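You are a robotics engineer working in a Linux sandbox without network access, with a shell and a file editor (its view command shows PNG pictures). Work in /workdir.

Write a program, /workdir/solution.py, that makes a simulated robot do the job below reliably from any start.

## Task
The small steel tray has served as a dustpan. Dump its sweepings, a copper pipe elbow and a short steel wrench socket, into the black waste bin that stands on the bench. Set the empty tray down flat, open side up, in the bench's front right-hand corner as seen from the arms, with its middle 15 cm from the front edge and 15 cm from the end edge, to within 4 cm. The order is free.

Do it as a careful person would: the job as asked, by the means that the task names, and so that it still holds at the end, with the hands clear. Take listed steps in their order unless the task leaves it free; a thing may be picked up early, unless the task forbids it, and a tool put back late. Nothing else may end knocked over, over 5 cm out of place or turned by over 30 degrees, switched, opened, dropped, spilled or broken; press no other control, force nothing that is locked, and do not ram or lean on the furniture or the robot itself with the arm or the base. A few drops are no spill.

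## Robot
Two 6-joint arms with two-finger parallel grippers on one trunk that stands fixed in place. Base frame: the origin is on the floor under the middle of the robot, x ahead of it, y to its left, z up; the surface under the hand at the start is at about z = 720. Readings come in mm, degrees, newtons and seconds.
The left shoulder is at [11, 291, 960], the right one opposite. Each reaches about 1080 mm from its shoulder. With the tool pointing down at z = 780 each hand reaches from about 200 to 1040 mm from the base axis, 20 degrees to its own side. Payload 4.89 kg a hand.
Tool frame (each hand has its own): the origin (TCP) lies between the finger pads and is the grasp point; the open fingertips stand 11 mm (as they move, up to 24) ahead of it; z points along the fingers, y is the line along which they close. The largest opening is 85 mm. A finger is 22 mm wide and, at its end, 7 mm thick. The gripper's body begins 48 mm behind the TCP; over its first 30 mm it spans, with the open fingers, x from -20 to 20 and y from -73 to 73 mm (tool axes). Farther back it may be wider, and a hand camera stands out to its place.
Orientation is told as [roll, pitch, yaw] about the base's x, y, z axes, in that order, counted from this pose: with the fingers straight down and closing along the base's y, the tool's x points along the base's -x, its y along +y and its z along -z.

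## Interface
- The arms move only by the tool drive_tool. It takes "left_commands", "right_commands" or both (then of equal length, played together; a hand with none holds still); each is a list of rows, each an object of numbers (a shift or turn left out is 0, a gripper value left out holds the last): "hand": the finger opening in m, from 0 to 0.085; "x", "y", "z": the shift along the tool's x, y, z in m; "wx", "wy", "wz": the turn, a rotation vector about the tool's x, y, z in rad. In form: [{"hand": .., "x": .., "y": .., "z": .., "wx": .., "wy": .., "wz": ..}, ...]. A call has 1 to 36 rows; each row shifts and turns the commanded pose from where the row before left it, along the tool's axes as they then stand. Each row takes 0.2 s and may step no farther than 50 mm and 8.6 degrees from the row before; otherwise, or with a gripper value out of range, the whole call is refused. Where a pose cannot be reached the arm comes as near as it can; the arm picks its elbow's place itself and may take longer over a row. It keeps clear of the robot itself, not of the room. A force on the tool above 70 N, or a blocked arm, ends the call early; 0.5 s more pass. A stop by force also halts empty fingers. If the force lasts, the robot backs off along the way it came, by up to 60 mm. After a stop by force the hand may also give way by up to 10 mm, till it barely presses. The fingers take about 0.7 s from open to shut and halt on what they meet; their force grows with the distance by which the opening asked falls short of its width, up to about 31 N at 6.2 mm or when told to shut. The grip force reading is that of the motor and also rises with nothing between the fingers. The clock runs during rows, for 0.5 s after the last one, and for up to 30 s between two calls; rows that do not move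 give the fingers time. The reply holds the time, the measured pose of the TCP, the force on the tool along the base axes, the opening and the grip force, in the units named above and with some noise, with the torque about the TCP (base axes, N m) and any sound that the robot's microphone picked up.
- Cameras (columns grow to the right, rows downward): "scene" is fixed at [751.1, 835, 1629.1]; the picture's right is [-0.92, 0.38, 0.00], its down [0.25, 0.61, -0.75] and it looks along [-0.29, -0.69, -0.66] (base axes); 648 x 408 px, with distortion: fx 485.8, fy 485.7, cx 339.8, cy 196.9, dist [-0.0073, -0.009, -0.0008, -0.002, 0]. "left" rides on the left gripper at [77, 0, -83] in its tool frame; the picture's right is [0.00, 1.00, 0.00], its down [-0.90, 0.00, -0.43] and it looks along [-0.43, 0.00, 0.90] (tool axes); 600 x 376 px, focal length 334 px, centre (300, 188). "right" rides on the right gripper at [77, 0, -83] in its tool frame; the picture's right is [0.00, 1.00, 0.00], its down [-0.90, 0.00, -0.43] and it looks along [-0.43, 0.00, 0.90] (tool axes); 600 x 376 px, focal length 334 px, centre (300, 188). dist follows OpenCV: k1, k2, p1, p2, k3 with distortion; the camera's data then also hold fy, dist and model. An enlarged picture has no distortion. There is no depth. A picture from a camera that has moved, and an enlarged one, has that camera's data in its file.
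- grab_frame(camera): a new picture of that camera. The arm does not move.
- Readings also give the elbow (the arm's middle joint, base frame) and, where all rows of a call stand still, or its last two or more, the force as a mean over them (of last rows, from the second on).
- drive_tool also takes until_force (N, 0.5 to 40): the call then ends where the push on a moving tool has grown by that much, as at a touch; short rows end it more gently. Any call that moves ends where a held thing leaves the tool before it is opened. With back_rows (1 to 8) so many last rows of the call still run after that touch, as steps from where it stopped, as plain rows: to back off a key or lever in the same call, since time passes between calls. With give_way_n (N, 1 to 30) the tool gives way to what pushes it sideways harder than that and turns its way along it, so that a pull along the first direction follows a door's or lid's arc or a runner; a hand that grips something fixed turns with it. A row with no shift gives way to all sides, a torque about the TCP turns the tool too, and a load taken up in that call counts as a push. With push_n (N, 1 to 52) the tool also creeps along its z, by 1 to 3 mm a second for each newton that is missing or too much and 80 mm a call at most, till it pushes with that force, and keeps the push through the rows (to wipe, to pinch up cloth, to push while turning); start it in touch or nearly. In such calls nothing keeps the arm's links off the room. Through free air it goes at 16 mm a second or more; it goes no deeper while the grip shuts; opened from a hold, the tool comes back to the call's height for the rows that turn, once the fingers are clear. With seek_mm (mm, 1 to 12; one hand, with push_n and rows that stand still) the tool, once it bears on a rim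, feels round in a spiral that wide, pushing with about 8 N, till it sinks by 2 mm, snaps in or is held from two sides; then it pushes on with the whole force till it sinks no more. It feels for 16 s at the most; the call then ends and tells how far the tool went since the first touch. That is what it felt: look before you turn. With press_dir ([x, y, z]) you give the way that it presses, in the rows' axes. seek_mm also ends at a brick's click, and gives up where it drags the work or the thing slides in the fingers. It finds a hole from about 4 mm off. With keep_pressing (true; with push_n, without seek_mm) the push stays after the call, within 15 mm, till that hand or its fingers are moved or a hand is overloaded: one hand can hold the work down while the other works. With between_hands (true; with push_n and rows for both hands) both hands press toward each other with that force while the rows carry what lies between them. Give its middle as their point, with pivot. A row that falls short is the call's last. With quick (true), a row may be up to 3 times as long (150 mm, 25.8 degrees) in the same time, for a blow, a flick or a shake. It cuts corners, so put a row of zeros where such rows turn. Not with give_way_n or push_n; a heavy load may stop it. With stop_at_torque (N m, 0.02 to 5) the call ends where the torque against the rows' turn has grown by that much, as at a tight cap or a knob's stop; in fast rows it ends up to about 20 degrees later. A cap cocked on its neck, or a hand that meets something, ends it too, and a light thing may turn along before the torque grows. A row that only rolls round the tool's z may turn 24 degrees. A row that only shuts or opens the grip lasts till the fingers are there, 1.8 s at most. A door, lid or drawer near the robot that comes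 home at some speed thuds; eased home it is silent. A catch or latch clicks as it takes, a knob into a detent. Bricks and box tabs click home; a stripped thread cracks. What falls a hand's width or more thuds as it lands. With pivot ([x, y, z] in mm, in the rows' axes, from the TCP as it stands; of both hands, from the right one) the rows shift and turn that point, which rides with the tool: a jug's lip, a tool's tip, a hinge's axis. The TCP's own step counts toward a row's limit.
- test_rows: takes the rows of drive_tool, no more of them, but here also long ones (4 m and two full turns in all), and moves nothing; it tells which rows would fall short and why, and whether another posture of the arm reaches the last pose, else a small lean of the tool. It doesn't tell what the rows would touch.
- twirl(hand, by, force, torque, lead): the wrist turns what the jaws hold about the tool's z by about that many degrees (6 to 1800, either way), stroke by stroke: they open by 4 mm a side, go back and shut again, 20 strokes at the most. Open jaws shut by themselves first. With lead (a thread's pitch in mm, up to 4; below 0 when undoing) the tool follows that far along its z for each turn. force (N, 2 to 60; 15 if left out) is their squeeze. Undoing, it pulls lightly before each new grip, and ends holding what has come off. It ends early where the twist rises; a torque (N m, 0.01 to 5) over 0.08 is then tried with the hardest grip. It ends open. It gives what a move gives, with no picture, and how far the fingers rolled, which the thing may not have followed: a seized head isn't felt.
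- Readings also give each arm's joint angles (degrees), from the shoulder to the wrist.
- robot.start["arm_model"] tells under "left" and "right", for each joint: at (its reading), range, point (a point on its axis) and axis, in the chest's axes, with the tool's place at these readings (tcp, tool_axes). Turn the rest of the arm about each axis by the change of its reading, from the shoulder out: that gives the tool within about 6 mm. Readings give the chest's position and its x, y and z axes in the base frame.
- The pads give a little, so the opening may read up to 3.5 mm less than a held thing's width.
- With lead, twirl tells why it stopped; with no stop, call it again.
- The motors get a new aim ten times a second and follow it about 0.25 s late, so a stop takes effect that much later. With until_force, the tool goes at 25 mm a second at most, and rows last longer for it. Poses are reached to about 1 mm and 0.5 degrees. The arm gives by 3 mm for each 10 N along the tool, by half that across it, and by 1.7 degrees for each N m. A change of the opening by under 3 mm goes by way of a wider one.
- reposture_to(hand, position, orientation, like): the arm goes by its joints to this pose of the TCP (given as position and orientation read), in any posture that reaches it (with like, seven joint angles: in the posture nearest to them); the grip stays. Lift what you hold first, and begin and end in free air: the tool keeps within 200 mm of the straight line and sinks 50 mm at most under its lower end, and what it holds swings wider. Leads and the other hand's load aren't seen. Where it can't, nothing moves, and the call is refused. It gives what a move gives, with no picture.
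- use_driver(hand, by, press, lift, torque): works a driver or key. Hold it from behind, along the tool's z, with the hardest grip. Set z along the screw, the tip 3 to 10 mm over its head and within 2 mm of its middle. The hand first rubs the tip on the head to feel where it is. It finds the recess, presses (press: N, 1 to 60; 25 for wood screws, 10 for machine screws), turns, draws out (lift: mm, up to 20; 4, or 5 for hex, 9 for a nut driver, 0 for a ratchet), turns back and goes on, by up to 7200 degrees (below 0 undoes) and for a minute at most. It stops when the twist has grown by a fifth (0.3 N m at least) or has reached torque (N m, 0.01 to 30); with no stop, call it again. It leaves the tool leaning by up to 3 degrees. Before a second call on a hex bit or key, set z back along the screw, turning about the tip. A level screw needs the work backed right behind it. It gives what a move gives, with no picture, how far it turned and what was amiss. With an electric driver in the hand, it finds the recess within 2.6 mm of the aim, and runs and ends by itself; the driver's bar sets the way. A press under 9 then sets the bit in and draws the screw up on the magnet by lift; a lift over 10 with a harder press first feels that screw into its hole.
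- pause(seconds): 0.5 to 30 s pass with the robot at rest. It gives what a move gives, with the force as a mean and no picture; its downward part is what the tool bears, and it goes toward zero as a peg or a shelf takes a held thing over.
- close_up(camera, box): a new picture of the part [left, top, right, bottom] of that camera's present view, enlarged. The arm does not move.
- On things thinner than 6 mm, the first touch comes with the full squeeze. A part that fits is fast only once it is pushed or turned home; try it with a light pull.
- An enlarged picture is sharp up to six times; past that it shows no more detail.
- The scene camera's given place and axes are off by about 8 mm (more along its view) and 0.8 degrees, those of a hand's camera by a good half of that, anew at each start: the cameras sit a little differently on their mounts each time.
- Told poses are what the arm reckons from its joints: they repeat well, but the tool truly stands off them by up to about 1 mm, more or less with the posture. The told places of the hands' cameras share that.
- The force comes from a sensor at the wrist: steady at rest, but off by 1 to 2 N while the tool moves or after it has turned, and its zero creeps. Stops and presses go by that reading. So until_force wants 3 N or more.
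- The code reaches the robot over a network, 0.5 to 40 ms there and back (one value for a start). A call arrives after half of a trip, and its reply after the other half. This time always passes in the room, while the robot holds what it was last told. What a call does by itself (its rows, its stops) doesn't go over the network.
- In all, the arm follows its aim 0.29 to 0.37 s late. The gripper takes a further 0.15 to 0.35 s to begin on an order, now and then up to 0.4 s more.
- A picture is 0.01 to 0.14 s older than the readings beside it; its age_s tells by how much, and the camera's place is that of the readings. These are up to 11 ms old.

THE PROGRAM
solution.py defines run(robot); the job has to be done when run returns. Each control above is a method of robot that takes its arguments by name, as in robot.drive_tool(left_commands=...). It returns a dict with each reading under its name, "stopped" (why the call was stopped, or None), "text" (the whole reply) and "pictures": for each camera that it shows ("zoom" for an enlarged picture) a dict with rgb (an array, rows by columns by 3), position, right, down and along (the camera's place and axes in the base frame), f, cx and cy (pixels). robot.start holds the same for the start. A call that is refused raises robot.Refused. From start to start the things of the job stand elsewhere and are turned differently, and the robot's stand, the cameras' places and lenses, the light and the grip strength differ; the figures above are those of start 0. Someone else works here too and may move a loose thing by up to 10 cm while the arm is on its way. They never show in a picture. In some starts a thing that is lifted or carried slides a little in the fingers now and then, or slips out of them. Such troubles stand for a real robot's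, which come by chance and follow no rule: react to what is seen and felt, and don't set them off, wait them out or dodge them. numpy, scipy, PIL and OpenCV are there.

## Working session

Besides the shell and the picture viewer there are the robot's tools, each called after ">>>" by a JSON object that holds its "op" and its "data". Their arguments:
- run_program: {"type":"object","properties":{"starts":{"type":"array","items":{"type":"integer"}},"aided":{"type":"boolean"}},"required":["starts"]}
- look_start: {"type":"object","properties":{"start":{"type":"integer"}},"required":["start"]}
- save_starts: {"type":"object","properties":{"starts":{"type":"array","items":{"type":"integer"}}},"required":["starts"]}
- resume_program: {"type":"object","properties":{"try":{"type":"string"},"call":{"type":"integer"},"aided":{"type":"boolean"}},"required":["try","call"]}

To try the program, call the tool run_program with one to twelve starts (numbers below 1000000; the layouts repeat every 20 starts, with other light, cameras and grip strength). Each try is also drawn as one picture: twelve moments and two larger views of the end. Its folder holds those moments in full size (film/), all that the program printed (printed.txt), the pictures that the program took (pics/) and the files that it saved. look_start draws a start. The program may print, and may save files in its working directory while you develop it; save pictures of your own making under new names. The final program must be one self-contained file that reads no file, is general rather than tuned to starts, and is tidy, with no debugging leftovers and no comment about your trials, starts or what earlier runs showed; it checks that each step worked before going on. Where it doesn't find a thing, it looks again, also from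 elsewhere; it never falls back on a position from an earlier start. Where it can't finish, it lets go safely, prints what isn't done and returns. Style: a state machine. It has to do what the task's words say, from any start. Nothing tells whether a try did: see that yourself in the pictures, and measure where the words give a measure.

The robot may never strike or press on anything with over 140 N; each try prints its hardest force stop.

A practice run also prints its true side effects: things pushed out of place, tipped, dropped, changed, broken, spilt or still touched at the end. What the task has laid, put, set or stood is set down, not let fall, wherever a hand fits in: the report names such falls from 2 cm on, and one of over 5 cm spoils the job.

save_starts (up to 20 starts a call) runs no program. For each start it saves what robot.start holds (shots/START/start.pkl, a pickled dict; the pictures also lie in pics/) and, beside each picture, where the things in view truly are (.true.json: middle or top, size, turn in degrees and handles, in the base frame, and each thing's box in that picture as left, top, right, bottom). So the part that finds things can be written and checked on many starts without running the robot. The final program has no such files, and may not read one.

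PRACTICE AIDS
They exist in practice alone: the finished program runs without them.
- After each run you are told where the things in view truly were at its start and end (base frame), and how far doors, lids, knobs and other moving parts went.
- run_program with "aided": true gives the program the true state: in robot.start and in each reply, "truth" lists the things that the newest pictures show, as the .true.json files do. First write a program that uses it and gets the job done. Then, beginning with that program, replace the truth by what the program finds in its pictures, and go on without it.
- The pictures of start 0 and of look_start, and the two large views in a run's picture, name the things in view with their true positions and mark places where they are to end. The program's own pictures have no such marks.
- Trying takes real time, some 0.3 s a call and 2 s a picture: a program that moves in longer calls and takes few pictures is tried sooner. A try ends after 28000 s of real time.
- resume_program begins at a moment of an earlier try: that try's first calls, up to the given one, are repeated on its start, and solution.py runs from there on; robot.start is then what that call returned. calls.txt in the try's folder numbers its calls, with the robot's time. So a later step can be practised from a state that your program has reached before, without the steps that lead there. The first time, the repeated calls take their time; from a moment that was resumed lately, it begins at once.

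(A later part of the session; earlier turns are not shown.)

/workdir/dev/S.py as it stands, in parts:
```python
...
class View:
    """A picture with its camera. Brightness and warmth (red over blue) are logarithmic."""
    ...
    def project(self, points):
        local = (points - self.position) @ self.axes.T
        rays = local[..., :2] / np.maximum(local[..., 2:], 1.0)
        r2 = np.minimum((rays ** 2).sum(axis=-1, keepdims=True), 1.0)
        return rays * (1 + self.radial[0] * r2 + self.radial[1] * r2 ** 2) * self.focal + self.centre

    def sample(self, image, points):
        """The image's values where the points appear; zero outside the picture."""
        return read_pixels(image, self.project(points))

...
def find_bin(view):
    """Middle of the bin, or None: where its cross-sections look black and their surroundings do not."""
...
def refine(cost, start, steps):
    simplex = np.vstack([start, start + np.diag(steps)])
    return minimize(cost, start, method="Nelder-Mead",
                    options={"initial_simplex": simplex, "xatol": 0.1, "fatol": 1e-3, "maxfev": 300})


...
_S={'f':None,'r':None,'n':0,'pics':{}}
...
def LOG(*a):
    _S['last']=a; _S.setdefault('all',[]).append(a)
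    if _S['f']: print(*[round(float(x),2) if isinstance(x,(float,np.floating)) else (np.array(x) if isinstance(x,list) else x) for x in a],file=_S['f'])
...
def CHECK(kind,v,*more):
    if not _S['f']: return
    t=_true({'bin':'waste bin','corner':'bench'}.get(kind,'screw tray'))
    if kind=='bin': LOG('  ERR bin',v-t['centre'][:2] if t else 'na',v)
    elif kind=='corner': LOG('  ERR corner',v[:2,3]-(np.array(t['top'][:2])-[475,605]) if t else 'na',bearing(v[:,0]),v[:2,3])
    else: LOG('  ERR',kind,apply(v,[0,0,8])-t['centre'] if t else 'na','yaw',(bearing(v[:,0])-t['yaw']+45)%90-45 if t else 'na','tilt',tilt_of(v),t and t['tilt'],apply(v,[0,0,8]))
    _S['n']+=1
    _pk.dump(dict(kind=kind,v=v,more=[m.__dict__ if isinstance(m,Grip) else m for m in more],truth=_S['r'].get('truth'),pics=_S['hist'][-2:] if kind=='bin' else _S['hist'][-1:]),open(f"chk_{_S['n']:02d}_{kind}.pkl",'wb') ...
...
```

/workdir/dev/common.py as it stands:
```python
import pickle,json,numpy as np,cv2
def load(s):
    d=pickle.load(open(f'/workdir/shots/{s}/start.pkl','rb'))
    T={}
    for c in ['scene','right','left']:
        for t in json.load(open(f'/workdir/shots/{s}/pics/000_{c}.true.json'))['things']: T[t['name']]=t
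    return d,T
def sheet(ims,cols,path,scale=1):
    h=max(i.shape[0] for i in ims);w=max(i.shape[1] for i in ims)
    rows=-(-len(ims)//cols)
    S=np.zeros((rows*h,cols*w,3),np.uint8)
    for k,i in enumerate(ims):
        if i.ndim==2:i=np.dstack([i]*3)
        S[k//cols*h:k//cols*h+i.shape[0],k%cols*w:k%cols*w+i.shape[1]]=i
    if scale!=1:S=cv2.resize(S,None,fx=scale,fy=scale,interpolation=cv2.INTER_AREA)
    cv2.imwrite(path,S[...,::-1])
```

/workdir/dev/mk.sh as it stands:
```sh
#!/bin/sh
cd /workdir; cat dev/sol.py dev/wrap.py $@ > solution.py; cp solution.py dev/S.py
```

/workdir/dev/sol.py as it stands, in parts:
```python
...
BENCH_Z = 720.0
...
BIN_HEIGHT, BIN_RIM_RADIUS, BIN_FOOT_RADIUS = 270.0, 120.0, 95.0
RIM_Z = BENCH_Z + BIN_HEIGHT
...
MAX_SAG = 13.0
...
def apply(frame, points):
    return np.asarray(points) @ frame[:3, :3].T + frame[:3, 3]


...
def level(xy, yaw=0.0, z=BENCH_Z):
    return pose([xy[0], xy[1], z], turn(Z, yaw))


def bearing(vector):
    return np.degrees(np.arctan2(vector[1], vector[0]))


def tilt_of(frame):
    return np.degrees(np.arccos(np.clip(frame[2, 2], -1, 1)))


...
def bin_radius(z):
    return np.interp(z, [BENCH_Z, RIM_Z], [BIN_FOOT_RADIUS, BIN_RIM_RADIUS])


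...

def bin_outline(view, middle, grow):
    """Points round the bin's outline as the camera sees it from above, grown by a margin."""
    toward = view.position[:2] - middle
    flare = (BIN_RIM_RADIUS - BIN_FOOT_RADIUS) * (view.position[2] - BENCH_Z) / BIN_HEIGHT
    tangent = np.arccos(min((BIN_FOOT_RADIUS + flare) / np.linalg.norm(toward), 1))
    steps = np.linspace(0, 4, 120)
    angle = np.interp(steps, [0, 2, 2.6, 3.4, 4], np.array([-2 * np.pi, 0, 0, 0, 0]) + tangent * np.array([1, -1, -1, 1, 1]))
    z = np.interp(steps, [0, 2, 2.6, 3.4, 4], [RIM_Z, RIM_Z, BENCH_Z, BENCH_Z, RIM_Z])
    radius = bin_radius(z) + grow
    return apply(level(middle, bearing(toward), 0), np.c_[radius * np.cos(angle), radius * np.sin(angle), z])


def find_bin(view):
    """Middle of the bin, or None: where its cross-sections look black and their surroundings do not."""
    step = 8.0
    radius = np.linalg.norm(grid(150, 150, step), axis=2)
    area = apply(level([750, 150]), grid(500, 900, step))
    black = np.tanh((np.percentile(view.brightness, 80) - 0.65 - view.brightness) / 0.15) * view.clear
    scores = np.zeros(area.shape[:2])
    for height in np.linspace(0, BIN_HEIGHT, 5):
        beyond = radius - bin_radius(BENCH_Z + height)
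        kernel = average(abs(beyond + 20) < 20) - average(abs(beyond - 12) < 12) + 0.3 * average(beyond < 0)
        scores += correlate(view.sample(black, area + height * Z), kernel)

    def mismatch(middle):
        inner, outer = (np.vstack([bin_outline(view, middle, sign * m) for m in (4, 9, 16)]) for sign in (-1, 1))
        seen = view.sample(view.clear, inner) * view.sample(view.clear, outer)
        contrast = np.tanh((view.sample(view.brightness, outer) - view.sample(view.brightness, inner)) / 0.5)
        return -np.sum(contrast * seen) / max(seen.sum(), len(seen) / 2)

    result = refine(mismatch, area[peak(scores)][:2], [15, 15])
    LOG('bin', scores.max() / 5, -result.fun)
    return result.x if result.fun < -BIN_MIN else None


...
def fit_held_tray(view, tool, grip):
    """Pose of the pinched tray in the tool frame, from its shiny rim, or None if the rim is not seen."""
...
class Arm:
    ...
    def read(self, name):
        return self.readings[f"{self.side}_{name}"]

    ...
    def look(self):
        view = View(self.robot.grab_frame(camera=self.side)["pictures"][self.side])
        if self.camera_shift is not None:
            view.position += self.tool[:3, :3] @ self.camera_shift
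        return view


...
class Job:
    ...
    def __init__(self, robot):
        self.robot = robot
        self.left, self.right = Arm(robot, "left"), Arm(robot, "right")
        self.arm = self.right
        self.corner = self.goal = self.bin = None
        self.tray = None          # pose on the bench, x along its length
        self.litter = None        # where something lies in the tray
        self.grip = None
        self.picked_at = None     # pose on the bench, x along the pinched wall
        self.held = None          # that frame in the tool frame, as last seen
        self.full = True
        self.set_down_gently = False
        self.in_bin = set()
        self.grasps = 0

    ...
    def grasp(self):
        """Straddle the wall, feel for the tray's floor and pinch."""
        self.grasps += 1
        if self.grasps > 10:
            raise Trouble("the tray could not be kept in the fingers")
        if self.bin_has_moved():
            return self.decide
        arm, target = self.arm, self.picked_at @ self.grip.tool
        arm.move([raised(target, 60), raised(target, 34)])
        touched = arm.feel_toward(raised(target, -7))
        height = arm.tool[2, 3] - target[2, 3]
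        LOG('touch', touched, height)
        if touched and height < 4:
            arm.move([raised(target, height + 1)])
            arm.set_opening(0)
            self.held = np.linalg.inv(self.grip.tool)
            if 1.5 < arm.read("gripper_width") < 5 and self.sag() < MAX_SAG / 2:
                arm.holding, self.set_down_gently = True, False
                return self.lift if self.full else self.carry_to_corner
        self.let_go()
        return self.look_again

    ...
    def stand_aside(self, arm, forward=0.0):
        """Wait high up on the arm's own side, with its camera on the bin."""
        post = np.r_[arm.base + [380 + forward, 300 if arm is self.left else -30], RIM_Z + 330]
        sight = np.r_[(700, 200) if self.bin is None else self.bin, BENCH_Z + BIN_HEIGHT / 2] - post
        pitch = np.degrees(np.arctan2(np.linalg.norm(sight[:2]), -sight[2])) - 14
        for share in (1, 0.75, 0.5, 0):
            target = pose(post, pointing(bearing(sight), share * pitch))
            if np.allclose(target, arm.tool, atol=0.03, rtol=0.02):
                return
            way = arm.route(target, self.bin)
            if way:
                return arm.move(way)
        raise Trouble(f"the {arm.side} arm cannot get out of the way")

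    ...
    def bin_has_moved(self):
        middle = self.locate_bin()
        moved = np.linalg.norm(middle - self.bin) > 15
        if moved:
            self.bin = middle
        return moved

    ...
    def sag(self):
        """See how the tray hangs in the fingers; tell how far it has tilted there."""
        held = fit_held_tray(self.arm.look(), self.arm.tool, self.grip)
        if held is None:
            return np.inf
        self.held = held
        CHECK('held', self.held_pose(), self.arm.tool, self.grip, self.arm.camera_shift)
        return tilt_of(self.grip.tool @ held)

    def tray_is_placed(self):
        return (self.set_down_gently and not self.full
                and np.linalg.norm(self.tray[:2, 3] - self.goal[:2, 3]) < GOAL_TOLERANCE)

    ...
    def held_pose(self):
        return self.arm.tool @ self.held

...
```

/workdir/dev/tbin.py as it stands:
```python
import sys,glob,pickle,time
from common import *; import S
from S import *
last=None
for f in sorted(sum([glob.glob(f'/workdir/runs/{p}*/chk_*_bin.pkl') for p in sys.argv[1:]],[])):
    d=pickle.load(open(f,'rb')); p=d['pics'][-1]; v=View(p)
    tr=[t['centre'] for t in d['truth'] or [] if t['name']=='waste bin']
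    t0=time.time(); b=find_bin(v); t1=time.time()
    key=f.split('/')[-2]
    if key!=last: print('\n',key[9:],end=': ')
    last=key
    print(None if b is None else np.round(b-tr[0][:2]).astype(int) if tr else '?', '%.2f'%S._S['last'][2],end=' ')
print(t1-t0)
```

View /workdir/dev/show.png

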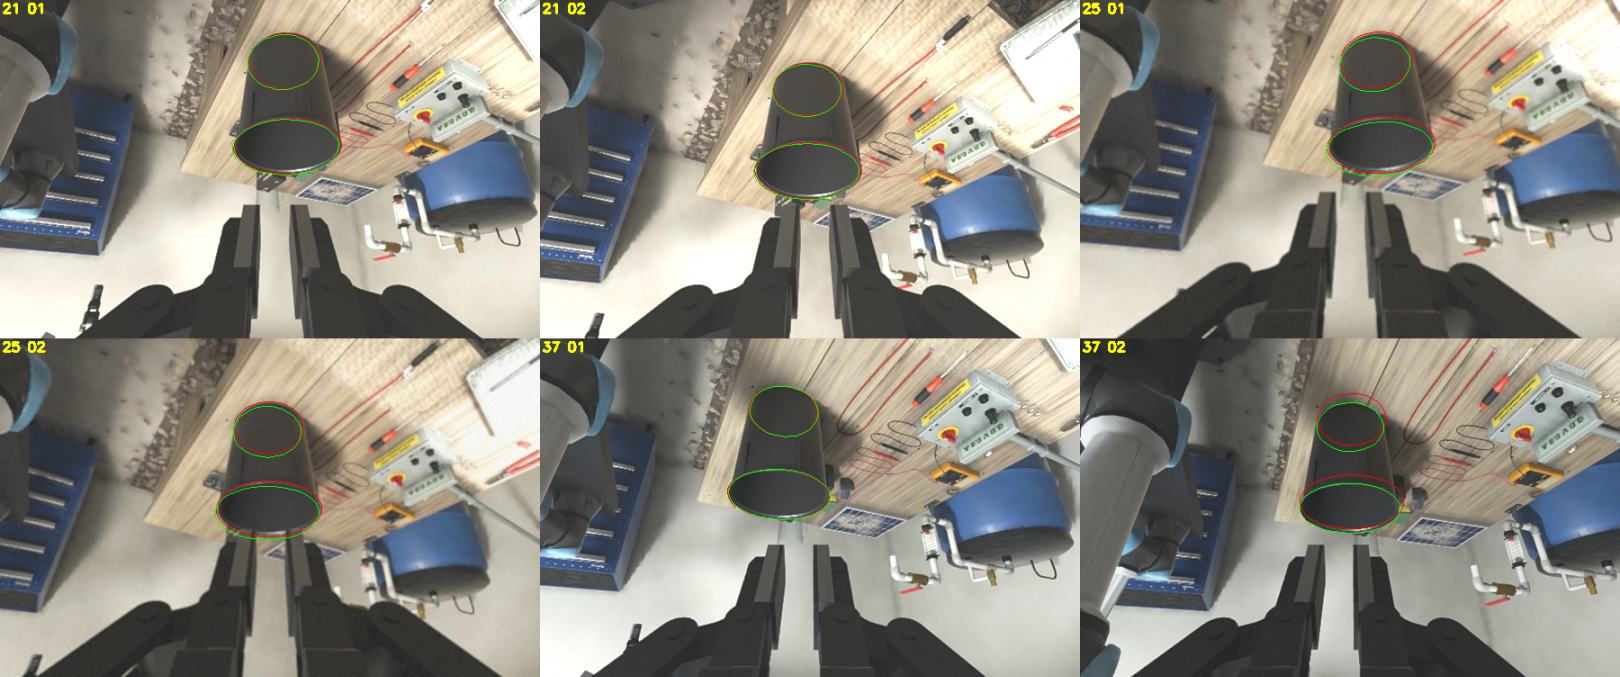

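```bash
cd /workdir/dev && cat > ed.py <<'E'
class Ed:
    def __init__(s,f='/workdir/dev/sol.py'): s.f=f; s.s=open(f).read()
    def sub(s,a,b,new):
        i=s.s.index(a); j=s.s.index(b,i); s.s=s.s[:i]+new+s.s[j:]
    def rep(s,a,b):
        assert a in s.s,a
        s.s=s.s.replace(a,b)
    def save(s):
        open(s.f,'w').write(s.s); import os; os.system('/workdir/dev/mk.sh')
E
python3 - <<'E'
from ed import *
e=Ed()
e.sub('def bin_outline','def find_bin','''def bin_outline(view, middle, grow):
    """Points down one flank of the bin, round its foot and up the other flank, as the camera sees them."""
    toward = view.position[:2] - middle
    flare = (BIN_RIM_RADIUS - BIN_FOOT_RADIUS) * (view.position[2] - BENCH_Z) / BIN_HEIGHT
    tangent = np.arccos(min((BIN_FOOT_RADIUS + flare) / np.linalg.norm(toward), 1))
    steps = np.linspace(-3, 3, 90)
    angle = tangent * np.clip(steps, -1, 1)
    z = np.interp(abs(steps), [1, 3], [BENCH_Z, RIM_Z])
    radius = bin_radius(z) + grow
    return apply(level(middle, bearing(toward), 0), np.c_[radius * np.cos(angle), radius * np.sin(angle), z])


''')
e.save()
E
python3 tbin.py 009 010 | cut -c1-220
```

```text
 0: [-1  6] 0.71 [-1  6] 0.72 [-1  6] 0.72 [-1  6] 0.72 [-1  6] 0.70 [-1  6] 0.71 [-2  6] 0.72 [-2  6] 0.71 [-2  6] 0.72 [-2  6] 0.72 [-1  6] 0.71 [-2  6] 0.72 [-2  7] 0.73 [-2  6] 0.72 [-1  5] 0.71 [-2  6] 0.71 [-2  7] 
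 17: [ 0 -2] 0.60 [ 1 -2] 0.59 [ 1 -2] 0.60 [ 0 -3] 0.57 
 2: [11 -9] 0.68 [-7 -6] 0.69 [-8 -6] 0.67 [-7 -5] 0.68 [-8 -6] 0.68 [-8 -5] 0.69 [2 8] 0.67 [3 7] 0.67 
 21: [0 5] 0.63 [-1  5] 0.63 [-1  4] 0.63 [-1  4] 0.63 [0 5] 0.62 [0 4] 0.62 [0 4] 0.61 [0 4] 0.63 [0 4] 0.63 
 23: [-7  4] 0.61 [-6  5] 0.60 [-6  4] 0.60 [-6  6] 0.57 
 24: [-5 29] 0.54 [-3  3] 0.60 [-3  1] 0.61 [-3  3] 0.61 
 25: [-2 10] 0.60 [-3  9] 0.62 [-4 10] 0.61 [-3  9] 0.64 [-4 10] 0.64 [-3 10] 0.64 [-3 10] 0.65 [-3 10] 0.65 [-3 10] 0.64 [-3 10] 0.64 [-3 10] 0.65 [-4 10] 0.64 [-4 10] 0.65 [-4 10] 0.64 [-4 11] 0.64 [-3 10] 0.64 [-4 10]
 27: [ 4 36] 0.52 [10  8] 0.46 [10  7] 0.45 [10  8] 0.44 
 29: [ 1 -2] 0.70 [ 1 -2] 0.69 [ 1 -2] 0.70 [ 1 -2] 0.68 
 31: [ 15 -23] 0.62 [5 8] 0.81 [6 7] 0.61 [7 5] 0.67 
 34: [ -4 -11] 0.40 [-5  4] 0.66 [-5  4] 0.66 [-5  4] 0.66 
 36: [ 1 -7] 0.63 [ 3 29] 0.51 [ 3 27] 0.51 [-2 -9] 0.58 
 37: [2 9] 0.55 [-1 31] 0.55 [ 0 31] 0.55 [ 0 31] 0.54 [ 0 31] 0.54 
 38: [-3  9] 0.62 [-4 10] 0.62 [-4 10] 0.62 [-3 14] 0.59 
 39: [3 2] 0.69 [4 2] 0.69 [4 2] 0.68 [3 1] 0.64 0.04242396354675293
```

```bash
cd /workdir/dev && cat > t7.py <<'E'
import pickle
from common import *; import S
from S import *
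ims=[]
for f in ['010_start36/chk_02','010_start37/chk_02','010_start27/chk_01','010_start24/chk_01']:
    d=pickle.load(open(f'/workdir/runs/{f}_bin.pkl','rb')); p=d['pics'][-1]; v=View(p)
    c=int(v.project(np.r_[d['v'],850])[0])
    for im in (p['rgb'],np.clip((v.warmth+0.2)*300,0,255).astype(np.uint8),np.clip((v.brightness-3)*100,0,255).astype(np.uint8)):
        ims.append(im[:240,c-120:c+120])
sheet(ims,6,'show.png',1)
E
python3 t7.py
```

```text
(no output)
```

View /workdir/dev/show.png

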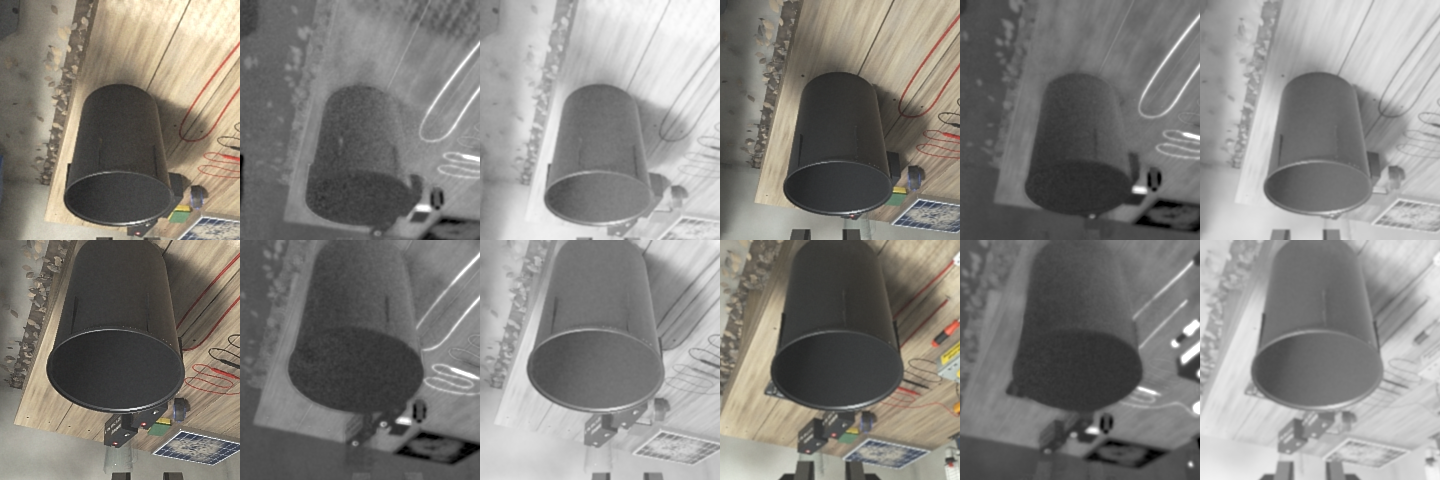

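```bash
cd /workdir/dev && cat > t8.py <<'E'
import sys,glob,pickle,time
from common import *; import S
from S import *
D=[]
for r in sorted(glob.glob('/workdir/runs/009*')+glob.glob('/workdir/runs/010*')):
  for f in sorted(glob.glob(r+'/chk_*_bin.pkl'))[:4]:
    d=pickle.load(open(f,'rb')); v=View(d['pics'][-1]); tr=[t['centre'] for t in d['truth'] or [] if t['name']=='waste bin']
    D.append((f,v,np.array(tr[0][:2]),find_bin(v)))
for wk,ms,sc in [(0,(3,),0.2),(2,(3,),0.3),(2,(3,7),0.3),(3,(3,7),0.5),(3,(4,9,16),0.5),(4,(3,6,12),0.5)]:
    E=[];Q=[]
    for f,view,t,b in D:
        im=view.brightness+wk*view.warmth
        def mismatch(middle):
            inner, outer = (np.vstack([bin_outline(view, middle, sign * m) for m in ms]) for sign in (-1, 1))
            seen = view.sample(view.clear, inner) * view.sample(view.clear, outer)
            contrast = np.tanh((view.sample(im, outer) - view.sample(im, inner)) / sc)
            return -np.sum(contrast * seen) / max(seen.sum(), len(seen) / 2)
        r=refine(mismatch,b,[15,15]); E.append(np.linalg.norm(r.x-t)); Q.append(-r.fun)
    print(wk,ms,sc,np.round(E).astype(int),round(min(Q),2))
E
python3 t8.py
```

```text
0 (3,) 0.2 [ 8  8  8  8  4  4  4  4 10 10  9  8  4  4  4  4  7  7  7  6 53  6  4  5  9  9  9  8 38 14 13 13  4  4  4  3 14 10 10  9  7  9  9  9  7 16 37  9 29 32 35 35 16 18 18 18  3  3  4  3] 0.49
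2 (3,) 0.3 [ 7  6  6  6  5  5  5  6 11  8  8  8  3  3  3  2  7  7  7  6 54  4  3  4  8  8  9  8 34 13 15 15  4  3  4  3 14 10 10  9  6  9  9  8  8 22 34 10 18 18 19 30  7  9  9 18  3  4  4  4] 0.5
2 (3, 7) 0.3 [ 6  6  6  6  7  7  7  7 15  9  9  9  2  2  2  2  8  8  8 21 53  6  5  6  6  6  7  6 36 16 16 17  5  5  5  4 16 10 10  9  8  8  8  8 10 13 14 12 18 20 21 22  6  7  7 21  3  3  3  3] 0.54
3 (3, 7) 0.5 [ 6  6  6  6  6  6  6  7 17  8  8  7  2  2  2  2  7  7  7  7 53  4  3  4  7  7  8  6 34 15 17 16  4  4  4  3 19 10 10  9  8  8  8  8 11 15 16 12 18 21 21 23  8  9  9 10  3  4  4  4] 0.48
3 (4, 9, 16) 0.5 [ 4  4  4  4  7  7  7  8 18  9  9  9  2  2  1  1  8  8  7  7 53  3  3  3  6  6  7  6 82 19 18 25  5  4  4  4 20  9 10  9 11  7  7  7 11 13 13 13 18 21 22 27  7  9  8  9  2  3  3  3] 0.53
4 (3, 6, 12) 0.5 [ 6  6  5  6  7  8  8  8 14  8  8  7  1  2  1  1  8  7  7  7 53  3  2  3  7  6  6  6 42 20 21 22  5  4  4  4 22  9 10  9  7  7  8  8 12 14 16 13 18 22 22 23  7  8  8  8  2  3  4  4] 0.51
```

```bash
cd /workdir/dev && python3 - <<'E'
from ed import *
e=Ed()
e.rep("for m in (4, 9, 16)]","for m in (3, 7)]")
e.rep("(view.sample(view.brightness, outer) - view.sample(view.brightness, inner)) / 0.5)","(view.sample(wooden, outer) - view.sample(wooden, inner)) / 0.5)")
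e.rep('''kernel)

    def mismatch(middle)''','''kernel)
    wooden = view.brightness + 3 * view.warmth

    def mismatch(middle)''')
e.rep("self.bin) > 15","self.bin) > 20")
e.rep("-sight[2])) - 14","-sight[2])) - 11")
e.save()
E
cat > held.py <<'E'
import sys,glob,re
for d in sorted(sum([glob.glob(f'/workdir/runs/{p}*') for p in sys.argv[1].split(',')],[])):
    L=open(d+'/log.txt').read().split('\n'); o=[]
    for i,l in enumerate(L):
        if l.startswith('held'):
            m=re.search(r'tilt (\S+) (\S+)',L[i+1]); o.append(f"{l.split()[1]}:{float(m.group(1)):.0f}/{m.group(2)}" if m else l.split()[1]+':X')
        if l.startswith(('touch','down')): o.append(l.replace('touch ','t').replace('True ','').replace('down ','d'))
        if l.startswith('clutter'): o.append('c'+l.split('[')[1].split()[2])
        if 'STATE recover' in l: o.append('SLIP')
        if 'thud' in l: o.append('T%d'%l.count('thud'))
    print(d.split('/')[-1][9:],' '.join(o))
E
python3 held.py 010
```

```text
21 c1135 t-1.08 0.36:1/0 0.29:4/4 0.37:8/8 T2 0.4:2/2 d1.08 c0
23 c1109 t-1.38 0.36:3/0 0.26:1/1 0.27:0/1 T2 0.37:1/0 d-0.43 c0
24 c1070 t-1.28 0.3:4/0 0.3:3/1 0.35:6/6 T2 0.39:3/5 d-0.66 c0
25 c1188 t-0.98 0.4:3/0 0.24:4/1 0.28:1/1 T2 0.38:2/0 d-1.55 c0
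27 c1042 t-1.08 0.37:1/0 0.33:2/0 0.28:1/1 T2 0.4:2/1 d0.82 c0
29 c1098 t-1.98 0.41:2/0 0.23:3/0 0.26:0/1 T2 0.36:1/1 d-2.62 c0
31 c1122 c1035 t0.42 0.28:2/0 0.22:1/1 0.26:5/1 T3 0.3:4/5 d3.47 c0
34 c1051 t-0.78 0.33:4/0 0.31:3/4 0.33:2/5 T2 0.3:5/4 d-1.3 c0
36 c1195 t-0.88 0.38:1/0 0.24:1/1 0.25:1/1 T3 0.32:1/1 d-3.44 c0
37 c1158 t-0.38 0.26:3/0 0.18:3/0 0.21:1/0 T2 0.31:2/1 d-0.69 c0
38 c1047 t-0.08 0.37:2/0 0.32:1/1 0.29:1/1 T2 0.37:2/0 d0.47 c0
39 c1091 t-1.18 0.43:2/0 0.34:2/1 0.31:2/1 T2 0.4:2/2 d-1.17 c0
```

>>> {"op": "run_program", "data": {"starts": [40,42,44,45,46,48,50,52,53,55,56,57], "aided": true}}

```text
start 40: the program ran to its end; ended at 61 s after 38 calls; force stops 0; side effects: none; picture: runs/011_start40/film.png
truly, at the start (base frame, mm): copper elbow middle [684.0, -70.0, 736.0], turned -90.0 degrees; waste bin middle [620.0, 411.0, 855.0], turned -17.0 degrees; socket middle [632.0, -70.0, 738.0], turned -90.0 degrees; screw tray middle [660.0, -70.0, 728.0], turned -90.0 degrees; plank bench top top [990.0, 90.0, 720.0], turned -90.0 degrees
truly, at the end (base frame, mm): copper elbow middle [643.0, 451.0, 736.0], turned 109.0 degrees; waste bin middle [619.0, 411.0, 855.0], turned -17.0 degrees; socket middle [638.0, 329.0, 738.0], turned -170.0 degrees; screw tray middle [666.0, -367.0, 728.0], turned -91.0 degrees; plank bench top top [990.0, 90.0, 720.0], turned -90.0 degrees
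Done: the elbow and the socket are in the bin, and the empty tray stands in the corner.

start 42: the program ran to its end; ended at 114 s after 71 calls; force stops 0; side effects: none; picture: runs/011_start42/film.png
truly, at the start (base frame, mm): copper elbow middle [734.0, -20.0, 736.0], turned -90.0 degrees; waste bin middle [700.0, 435.0, 855.0], turned -94.0 degrees; socket middle [682.0, -20.0, 738.0], turned -90.0 degrees; screw tray middle [710.0, -20.0, 728.0], turned -90.0 degrees; plank bench top top [1040.0, 140.0, 720.0], turned -90.0 degrees
truly, at the end (base frame, mm): copper elbow middle [686.0, 420.0, 737.0], turned -87.0 degrees; waste bin middle [699.0, 435.0, 855.0], turned -94.0 degrees; socket middle [654.0, 380.0, 732.0], turned 46.0 degrees; screw tray middle [717.0, -318.0, 728.0], turned -90.0 degrees; plank bench top top [1040.0, 140.0, 720.0], turned -90.0 degrees
The tray slipped out of the fingers; looking for it.
Done: the elbow and the socket are in the bin, and the empty tray stands in the corner.

start 44: the program ran to its end; ended at 61 s after 38 calls; force stops 0; side effects: none; picture: runs/011_start44/film.png
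truly, at the start (base frame, mm): copper elbow middle [684.0, -70.0, 736.0], turned -90.0 degrees; waste bin middle [619.0, 389.0, 855.0], turned 21.0 degrees; socket middle [632.0, -70.0, 738.0], turned -90.0 degrees; screw tray middle [660.0, -70.0, 728.0], turned -90.0 degrees; plank bench top top [990.0, 90.0, 720.0], turned -90.0 degrees
truly, at the end (base frame, mm): copper elbow middle [583.0, 452.0, 737.0], turned -11.0 degrees; waste bin middle [619.0, 388.0, 855.0], turned 22.0 degrees; socket middle [666.0, 324.0, 733.0], turned 139.0 degrees; screw tray middle [667.0, -371.0, 728.0], turned -91.0 degrees; plank bench top top [990.0, 90.0, 720.0], turned -90.0 degrees
Done: the elbow and the socket are in the bin, and the empty tray stands in the corner.

start 45: the program ran to its end; ended at 97 s after 67 calls; force stops 0; side effects: none; picture: runs/011_start45/film.png
truly, at the start (base frame, mm): copper elbow middle [734.0, 30.0, 736.0], turned -90.0 degrees; waste bin middle [716.0, 313.0, 855.0], turned 5.0 degrees; socket middle [682.0, 30.0, 738.0], turned -90.0 degrees; screw tray middle [710.0, 30.0, 728.0], turned -90.0 degrees
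truly, at the end (base frame, mm): copper elbow middle [750.0, 341.0, 736.0], turned -40.0 degrees; waste bin middle [716.0, 312.0, 855.0], turned 5.0 degrees; socket middle [750.0, 256.0, 733.0], turned -86.0 degrees; screw tray middle [720.0, -276.0, 728.0], turned -91.0 degrees
The tray slipped out of the fingers; looking for it.
Done: the elbow and the socket are in the bin, and the empty tray stands in the corner.

start 46: the program ran to its end; ended at 60 s after 38 calls; force stops 0; side effects: none; picture: runs/011_start46/film.png
truly, at the start (base frame, mm): copper elbow middle [684.0, -20.0, 736.0], turned -90.0 degrees; waste bin middle [628.0, 385.0, 855.0], turned 147.0 degrees; socket middle [632.0, -20.0, 738.0], turned -90.0 degrees; screw tray middle [660.0, -20.0, 728.0], turned -90.0 degrees; plank bench top top [990.0, 140.0, 720.0], turned -90.0 degrees
truly, at the end (base frame, mm): copper elbow middle [631.0, 410.0, 736.0], turned -125.0 degrees; waste bin middle [627.0, 384.0, 855.0], turned 147.0 degrees; socket middle [627.0, 319.0, 738.0], turned -143.0 degrees; screw tray middle [665.0, -311.0, 728.0], turned -90.0 degrees; plank bench top top [990.0, 140.0, 720.0], turned -90.0 degrees
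Done: the elbow and the socket are in the bin, and the empty tray stands in the corner.

start 48: the program ran to its end; ended at 62 s after 38 calls; force stops 0; side effects: none; picture: runs/011_start48/film.png
truly, at the start (base frame, mm): copper elbow middle [634.0, -20.0, 736.0], turned -90.0 degrees; waste bin middle [581.0, 288.0, 855.0], turned -65.0 degrees; socket middle [582.0, -20.0, 738.0], turned -90.0 degrees; screw tray middle [610.0, -20.0, 728.0], turned -90.0 degrees; plank bench top top [940.0, 140.0, 720.0], turned -90.0 degrees
truly, at the end (base frame, mm): copper elbow middle [579.0, 309.0, 737.0], turned 96.0 degrees; waste bin middle [581.0, 288.0, 855.0], turned -65.0 degrees; socket middle [615.0, 214.0, 733.0], turned 99.0 degrees; screw tray middle [613.0, -322.0, 728.0], turned -90.0 degrees; plank bench top top [940.0, 140.0, 720.0], turned -90.0 degrees
Done: the elbow and the socket are in the bin, and the empty tray stands in the corner.

start 50: the program ran to its end; ended at 61 s after 38 calls; force stops 0; side effects: none; picture: runs/011_start50/film.png
truly, at the start (base frame, mm): copper elbow middle [734.0, -70.0, 736.0], turned -90.0 degrees; waste bin middle [654.0, 220.0, 855.0], turned 176.0 degrees; socket middle [682.0, -70.0, 738.0], turned -90.0 degrees; screw tray middle [710.0, -70.0, 728.0], turned -90.0 degrees; plank bench top top [1040.0, 90.0, 720.0], turned -90.0 degrees
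truly, at the end (base frame, mm): copper elbow middle [709.0, 166.0, 741.0], turned 25.0 degrees; waste bin middle [652.0, 218.0, 855.0], turned 176.0 degrees; socket middle [644.0, 163.0, 732.0], turned -127.0 degrees; screw tray middle [714.0, -364.0, 728.0], turned -90.0 degrees; plank bench top top [1040.0, 90.0, 720.0], turned -90.0 degrees
Done: the elbow and the socket are in the bin, and the empty tray stands in the corner.

start 52: the program ran to its end; ended at 62 s after 38 calls; force stops 0; side effects: none; picture: runs/011_start52/film.png
truly, at the start (base frame, mm): copper elbow middle [734.0, 30.0, 736.0], turned -90.0 degrees; waste bin middle [656.0, 320.0, 855.0], turned -89.0 degrees; socket middle [682.0, 30.0, 738.0], turned -90.0 degrees; screw tray middle [710.0, 30.0, 728.0], turned -90.0 degrees; plank bench top top [1040.0, 190.0, 720.0], turned -90.0 degrees
truly, at the end (base frame, mm): copper elbow middle [699.0, 327.0, 736.0], turned 175.0 degrees; waste bin middle [655.0, 319.0, 855.0], turned -88.0 degrees; socket middle [603.0, 260.0, 732.0], turned 17.0 degrees
Done: the elbow and the socket are in the bin, and the empty tray stands in the corner.

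start 53: the program ran to its end; ended at 60 s after 38 calls; force stops 0; side effects: none; picture: runs/011_start53/film.png
truly, at the start (base frame, mm): copper elbow middle [684.0, -20.0, 736.0], turned -90.0 degrees; waste bin middle [633.0, 400.0, 855.0], turned -7.0 degrees; socket middle [632.0, -20.0, 738.0], turned -90.0 degrees; screw tray middle [660.0, -20.0, 728.0], turned -90.0 degrees; plank bench top top [990.0, 140.0, 720.0], turned -90.0 degrees
truly, at the end (base frame, mm): copper elbow middle [649.0, 466.0, 736.0], turned 125.0 degrees; waste bin middle [633.0, 400.0, 855.0], turned -7.0 degrees; socket middle [655.0, 350.0, 733.0], turned -148.0 degrees; screw tray middle [667.0, -316.0, 728.0], turned -90.0 degrees; plank bench top top [990.0, 140.0, 720.0], turned -90.0 degrees
Done: the elbow and the socket are in the bin, and the empty tray stands in the corner.

start 55: the program ran to its end; ended at 57 s after 38 calls; force stops 0; side effects: none; picture: runs/011_start55/film.png
truly, at the start (base frame, mm): copper elbow middle [684.0, 30.0, 736.0], turned -90.0 degrees; waste bin middle [623.0, 344.0, 855.0], turned 6.0 degrees; socket middle [632.0, 30.0, 738.0], turned -90.0 degrees; screw tray middle [660.0, 30.0, 728.0], turned -90.0 degrees; plank bench top top [990.0, 190.0, 720.0], turned -90.0 degrees
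truly, at the end (base frame, mm): copper elbow middle [633.0, 303.0, 741.0], turned 60.0 degrees; waste bin middle [622.0, 344.0, 855.0], turned 6.0 degrees; socket middle [593.0, 320.0, 732.0], turned 75.0 degrees; screw tray middle [665.0, -276.0, 728.0], turned -90.0 degrees
Done: the elbow and the socket are in the bin, and the empty tray stands in the corner.

start 56: the program ran to its end; ended at 61 s after 38 calls; force stops 0; side effects: none; picture: runs/011_start56/film.png
truly, at the start (base frame, mm): copper elbow middle [634.0, -20.0, 736.0], turned -90.0 degrees; waste bin middle [582.0, 229.0, 855.0], turned -84.0 degrees; socket middle [582.0, -20.0, 738.0], turned -90.0 degrees; screw tray middle [610.0, -20.0, 728.0], turned -90.0 degrees; plank bench top top [940.0, 140.0, 720.0], turned -90.0 degrees
truly, at the end (base frame, mm): copper elbow middle [599.0, 283.0, 737.0], turned 124.0 degrees; waste bin middle [582.0, 229.0, 855.0], turned -83.0 degrees; socket middle [506.0, 195.0, 738.0], turned 117.0 degrees; screw tray middle [607.0, -323.0, 728.0], turned -90.0 degrees; plank bench top top [940.0, 140.0, 720.0], turned -90.0 degrees
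Done: the elbow and the socket are in the bin, and the empty tray stands in the corner.

start 57: the program ran to its end; ended at 59 s after 38 calls; force stops 0; side effects: none; picture: runs/011_start57/film.png
truly, at the start (base frame, mm): copper elbow middle [634.0, 30.0, 736.0], turned -90.0 degrees; waste bin middle [607.0, 227.0, 855.0], turned 1.0 degrees; socket middle [582.0, 30.0, 738.0], turned -90.0 degrees; screw tray middle [610.0, 30.0, 728.0], turned -90.0 degrees; plank bench top top [940.0, 190.0, 720.0], turned -90.0 degrees
truly, at the end (base frame, mm): copper elbow middle [607.0, 155.0, 737.0], turned 68.0 degrees; waste bin middle [607.0, 226.0, 855.0], turned 1.0 degrees; socket middle [652.0, 181.0, 732.0], turned -93.0 degrees; screw tray middle [619.0, -278.0, 728.0], turned -91.0 degrees; plank bench top top [940.0, 190.0, 720.0], turned -90.0 degrees
Done: the elbow and the socket are in the bin, and the empty tray stands in the corner.
```

```bash
cd /workdir/dev; cp sol.py sol_v1.py; python3 held.py 011; python3 summ.py 011 Ebin Ecorner Etray inbin | paste - - - - - | tr -s ' \t' ' ' | cut -c1-330; grep -B5 'STATE recover' ../runs/011_start4[25]/log.txt | cut -c28-200
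```

```text
40 c1103 t-1.38 0.32:2/0 0.28:4/3 0.26:1/2 T2 0.28:4/0 d-0.07 c0
42 c1107 c1022 t-1.48 0.3:2/0 0.22:3/3 0.3:1/2 T2 0.3:3/4 d-1.17 c0 c0 t-0.38 0.32:2/0 SLIP c0 t-0.38 0.31:2/0 0.32:2/3 d0.72 c0
44 c1121 t-0.18 0.31:5/0 0.32:5/4 0.31:5/4 T2 0.39:3/3 d0.47 c0
45 c1115 t-0.68 0.3:5/0 SLIP c890 t-0.68 0.29:3/0 0.29:13/8 0.38:12/6 d7.15 d4.45 c872 t-0.58 0.3:2/0 0.21:3/1 0.27:10/5 T2 0.38:10/4 d3.12 c0
46 c1009 t-0.78 0.32:1/0 0.25:2/1 0.24:1/1 T2 0.33:1/1 d-1.36 c0
48 c1091 t-1.68 0.38:1/0 0.31:1/1 0.35:5/5 T2 0.42:1/1 d-0.28 c0
50 c1085 t-1.08 0.33:1/0 0.28:3/1 0.25:3/1 T2 0.31:0/2 d-0.95 c0
52 c1074 t-0.68 0.34:5/0 0.19:4/1 0.19:2/1 T2 0.32:2/1 d-0.19 c0
53 c1135 t-1.08 0.29:4/0 0.23:0/1 0.27:2/1 T3 0.33:1/2 d-2.3 c0
55 c1067 t-0.78 0.32:2/0 0.23:4/1 0.27:0/1 T2 0.35:1/0 d0.18 c0
56 c1237 t-1.08 0.39:2/0 0.3:3/1 0.25:3/1 T2 0.35:1/2 d-2.17 c0
57 c1252 t-0.88 0.33:1/0 0.19:3/1 0.22:2/1 T2 0.33:3/2 d-2.3 c0
== 011_start40 surv sear deci gras lift pour carr look deci chec fini Ebin [ 7.4 -6.6] [ 5.5 -2.9] [ 5.6 -3.1] [ 5.6 -3.3] Ecorner [-0.1 -2. ] Etray [1.8 0.3 0. ] [ 1.8 -2.8 0. ] inbin 754 25.54
== 011_start42 surv sear deci deci gras lift pour carr put_ look deci deci gras carr reco sear deci gras carr look deci chec fini Ebin [ 3.9 12.8] [5.4 4.1] [-5. -9.2] [-4.1 -9.2] [2.7 5.9] [2.9 5.9] Ecorner [-3.3 -0.5] Etray [-3.2 -0.4 0. ] [-3. 1.6 0. ] [-2.9 0.9 0. ] [-3.8 -0.7 0. ] [-3.3 -0.6 0. ] [-3. 0.2 0. ] inbin 788 34.
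== 011_start44 surv sear deci gras lift pour carr look deci chec fini Ebin [-4.1 19.9] [-0.7 9.5] [-0.4 9.9] [-0.4 10. ] Ecorner [-8.3 0.1] Etray [-3.8 0.6 0. ] [-3.7 1.2 0. ] inbin 638 29.76
== 011_start45 surv sear deci gras lift reco sear deci gras lift put_ look deci gras lift pour carr look deci chec fini Ebin [ 2.3 -10.7] [ 3.1 -9.9] [ 3.2 -9.2] [ 3.2 -9.1] [ 3.4 -9.6] [ 3.7 -9.3] Ecorner [ -2.4 -10.6] Etray [-6.6 1.7 0. ] [-6.9 -1.2 0. ] [-6.2 -0.7 0. ] [-6.6 2.1 0. ] inbin 632 22.01
== 011_start46 surv sear deci gras lift pour carr look deci chec fini Ebin [-8.5 23.4] [-5. -7.] [-5. -7.2] [-4.7 -7.3] Ecorner [0. 6.] Etray [0.8 1.4 0. ] [0.3 0.5 0. ] inbin 665 33.04
== 011_start48 surv sear deci gras lift pour carr look deci chec fini Ebin [-5.3 31.1] [-0.8 12.5] [-1.8 16.5] [-0.8 13.5] Ecorner [-6.4 -6.2] Etray [-2.1 -0.3 0. ] [-3.1 -0.3 0. ] inbin 684 26.35
== 011_start50 surv sear deci gras lift pour carr look deci chec fini Ebin [-6.4 -7.4] [-6.1 -6.6] [-6.2 -6.4] [-6.4 -6.8] Ecorner [-2.5 2. ] Etray [-1. -0.6 0. ] [-0.8 -0.5 0. ] inbin 1070 28.51
== 011_start52 surv sear deci gras lift pour carr look deci chec fini Ebin [ 1.9 -5.6] [ 1.7 -4.8] [ 1.7 -5. ] [ 1.8 -4.8] Ecorner [-2. -4.9] Etray [-5.8 -0.3 0. ] [-4.9 -0.4 0. ] inbin 633 37.57
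== 011_start53 surv sear deci gras lift pour carr look deci chec fini Ebin [ 3.4 -17.2] [ 1.2 11.6] [ 1.3 11.7] [ 0.7 12.7] Ecorner [-1.5 0.3] Etray [-2.9 -1.6 0. ] [-2.9 -1. 0. ] inbin 634 27.85
== 011_start55 surv sear deci gras lift pour carr look deci chec fini Ebin [-7.2 18.9] [-3.2 11.7] [-3.4 11.3] [-2.9 10.8] Ecorner [-5.3 -9.8] Etray [-4.1 -1. 0. ] [-4.3 -0.5 0. ] inbin 397 24.76
== 011_start56 surv sear deci gras lift pour carr look deci chec fini Ebin [ 3.4 15.7] [ 3. 14.5] [ 0.4 31.4] [ 0.7 31.4] Ecorner [-9.6 -7.1] Etray [-2.4 -1.3 0. ] [-2.4 -0.4 0. ] inbin 523 55.24
== 011_start57 surv sear deci gras lift pour carr look deci chec fini Ebin [-2.9 13.3] [-5.1 19.9] [-5.5 22.7] [-5. 20.] Ecorner [-3.8 -7.8] Etray [-3.5 -0.8 0. ] [-3.6 -0.7 0. ] inbin 451 28.46
-    t 78.0 right 1 [722.1 -63.1 752.1] [ 21.6  49.5   0.   95.8 173.7 100.9  18.6] 2.8  
-held 0.32 [-1.3 -2.  -1.6  0.9 -1.9]
-  ERR held [-5.4  1.5  0.7] yaw 0.09 tilt 1.98 0 [706.6 -18.5 728.7]
-STATE carry_to_corner
-    t 80.5 right 10 [ 727.1 -283.9  788.8] [  0.7  39.6   0.  111.9 182.8  91.4  -0.8] 0.0  stopped in row 10 (right hand): the held thing left the tool; the comm
:STATE recover

-    t 23.8 right 1 [717.1 -11.9 751.3] [ 25.9  51.4   0.   90.7 169.3 103.   22.8] 3.0  
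-held 0.3 [ 4.6 -0.2  1.5  0.2  1.4]
-  ERR held [-4.8 -0.1 -0.9] yaw -0.12 tilt 4.52 0 [705.2  31.9 727.1]
-STATE lift
-    t 26.1 right 11 [718.6  11.7 940. ] [ 27.5  36.    0.   84.5 147.6 103.3  24.5] 0.0  stopped in row 9 (right hand): the held thing left the tool; the comma
:STATE recover
```

```bash
cd /workdir/dev && python3 - <<'E'
from ed import *
e=Ed()
e.rep('''            self.held = np.linalg.inv(self.grip.tool)
            if 1.5 < arm.read("gripper_width") < 5 and self.sag() < MAX_SAG / 2:
''','''            seen = fit_held_tray(arm.look(), arm.tool, self.grip)
            if 1.5 < arm.read("gripper_width") < 5 and seen is not None:
                self.held = np.linalg.inv(arm.tool) @ self.picked_at
                self.seen_to_held = np.linalg.inv(seen) @ self.held
''')
e.sub('        held = fit_held_tray(self.arm.look()','    def tray_is_placed','''        seen = fit_held_tray(self.arm.look(), self.arm.tool, self.grip)
        if seen is None:
            return np.inf
        self.held = seen @ self.seen_to_held
        CHECK('held', self.held_pose(), self.arm.tool, self.grip, self.arm.camera_shift)
        return tilt_of(self.grip.tool @ self.held)

''')
e.rep('''        self.full = True
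''','''        self.seen_to_held = None  # the camera's error, known from when the tray still lay flat
        self.pour_poses = None
        self.full = True
''')
e.save()
E
cat > hook1.py <<'E'

def HOOK(r,n,k):
    st=[a[1] for a in _S.get('all',[]) if a[0]=='STATE']
    if n=='drive_tool' and st[-1]=='lift' and not _S.get('did'):
        _S['did']=1
        rows=k.get('right_commands') or k['left_commands']
        i=len(rows)-1-int(abs(r.start['right_position'][0]*10))%7
        rows[i]['hand']=0.012; LOG('FORCED',i,len(rows))
E
./mk.sh dev/hook1.py
```

```text
(no output)
```

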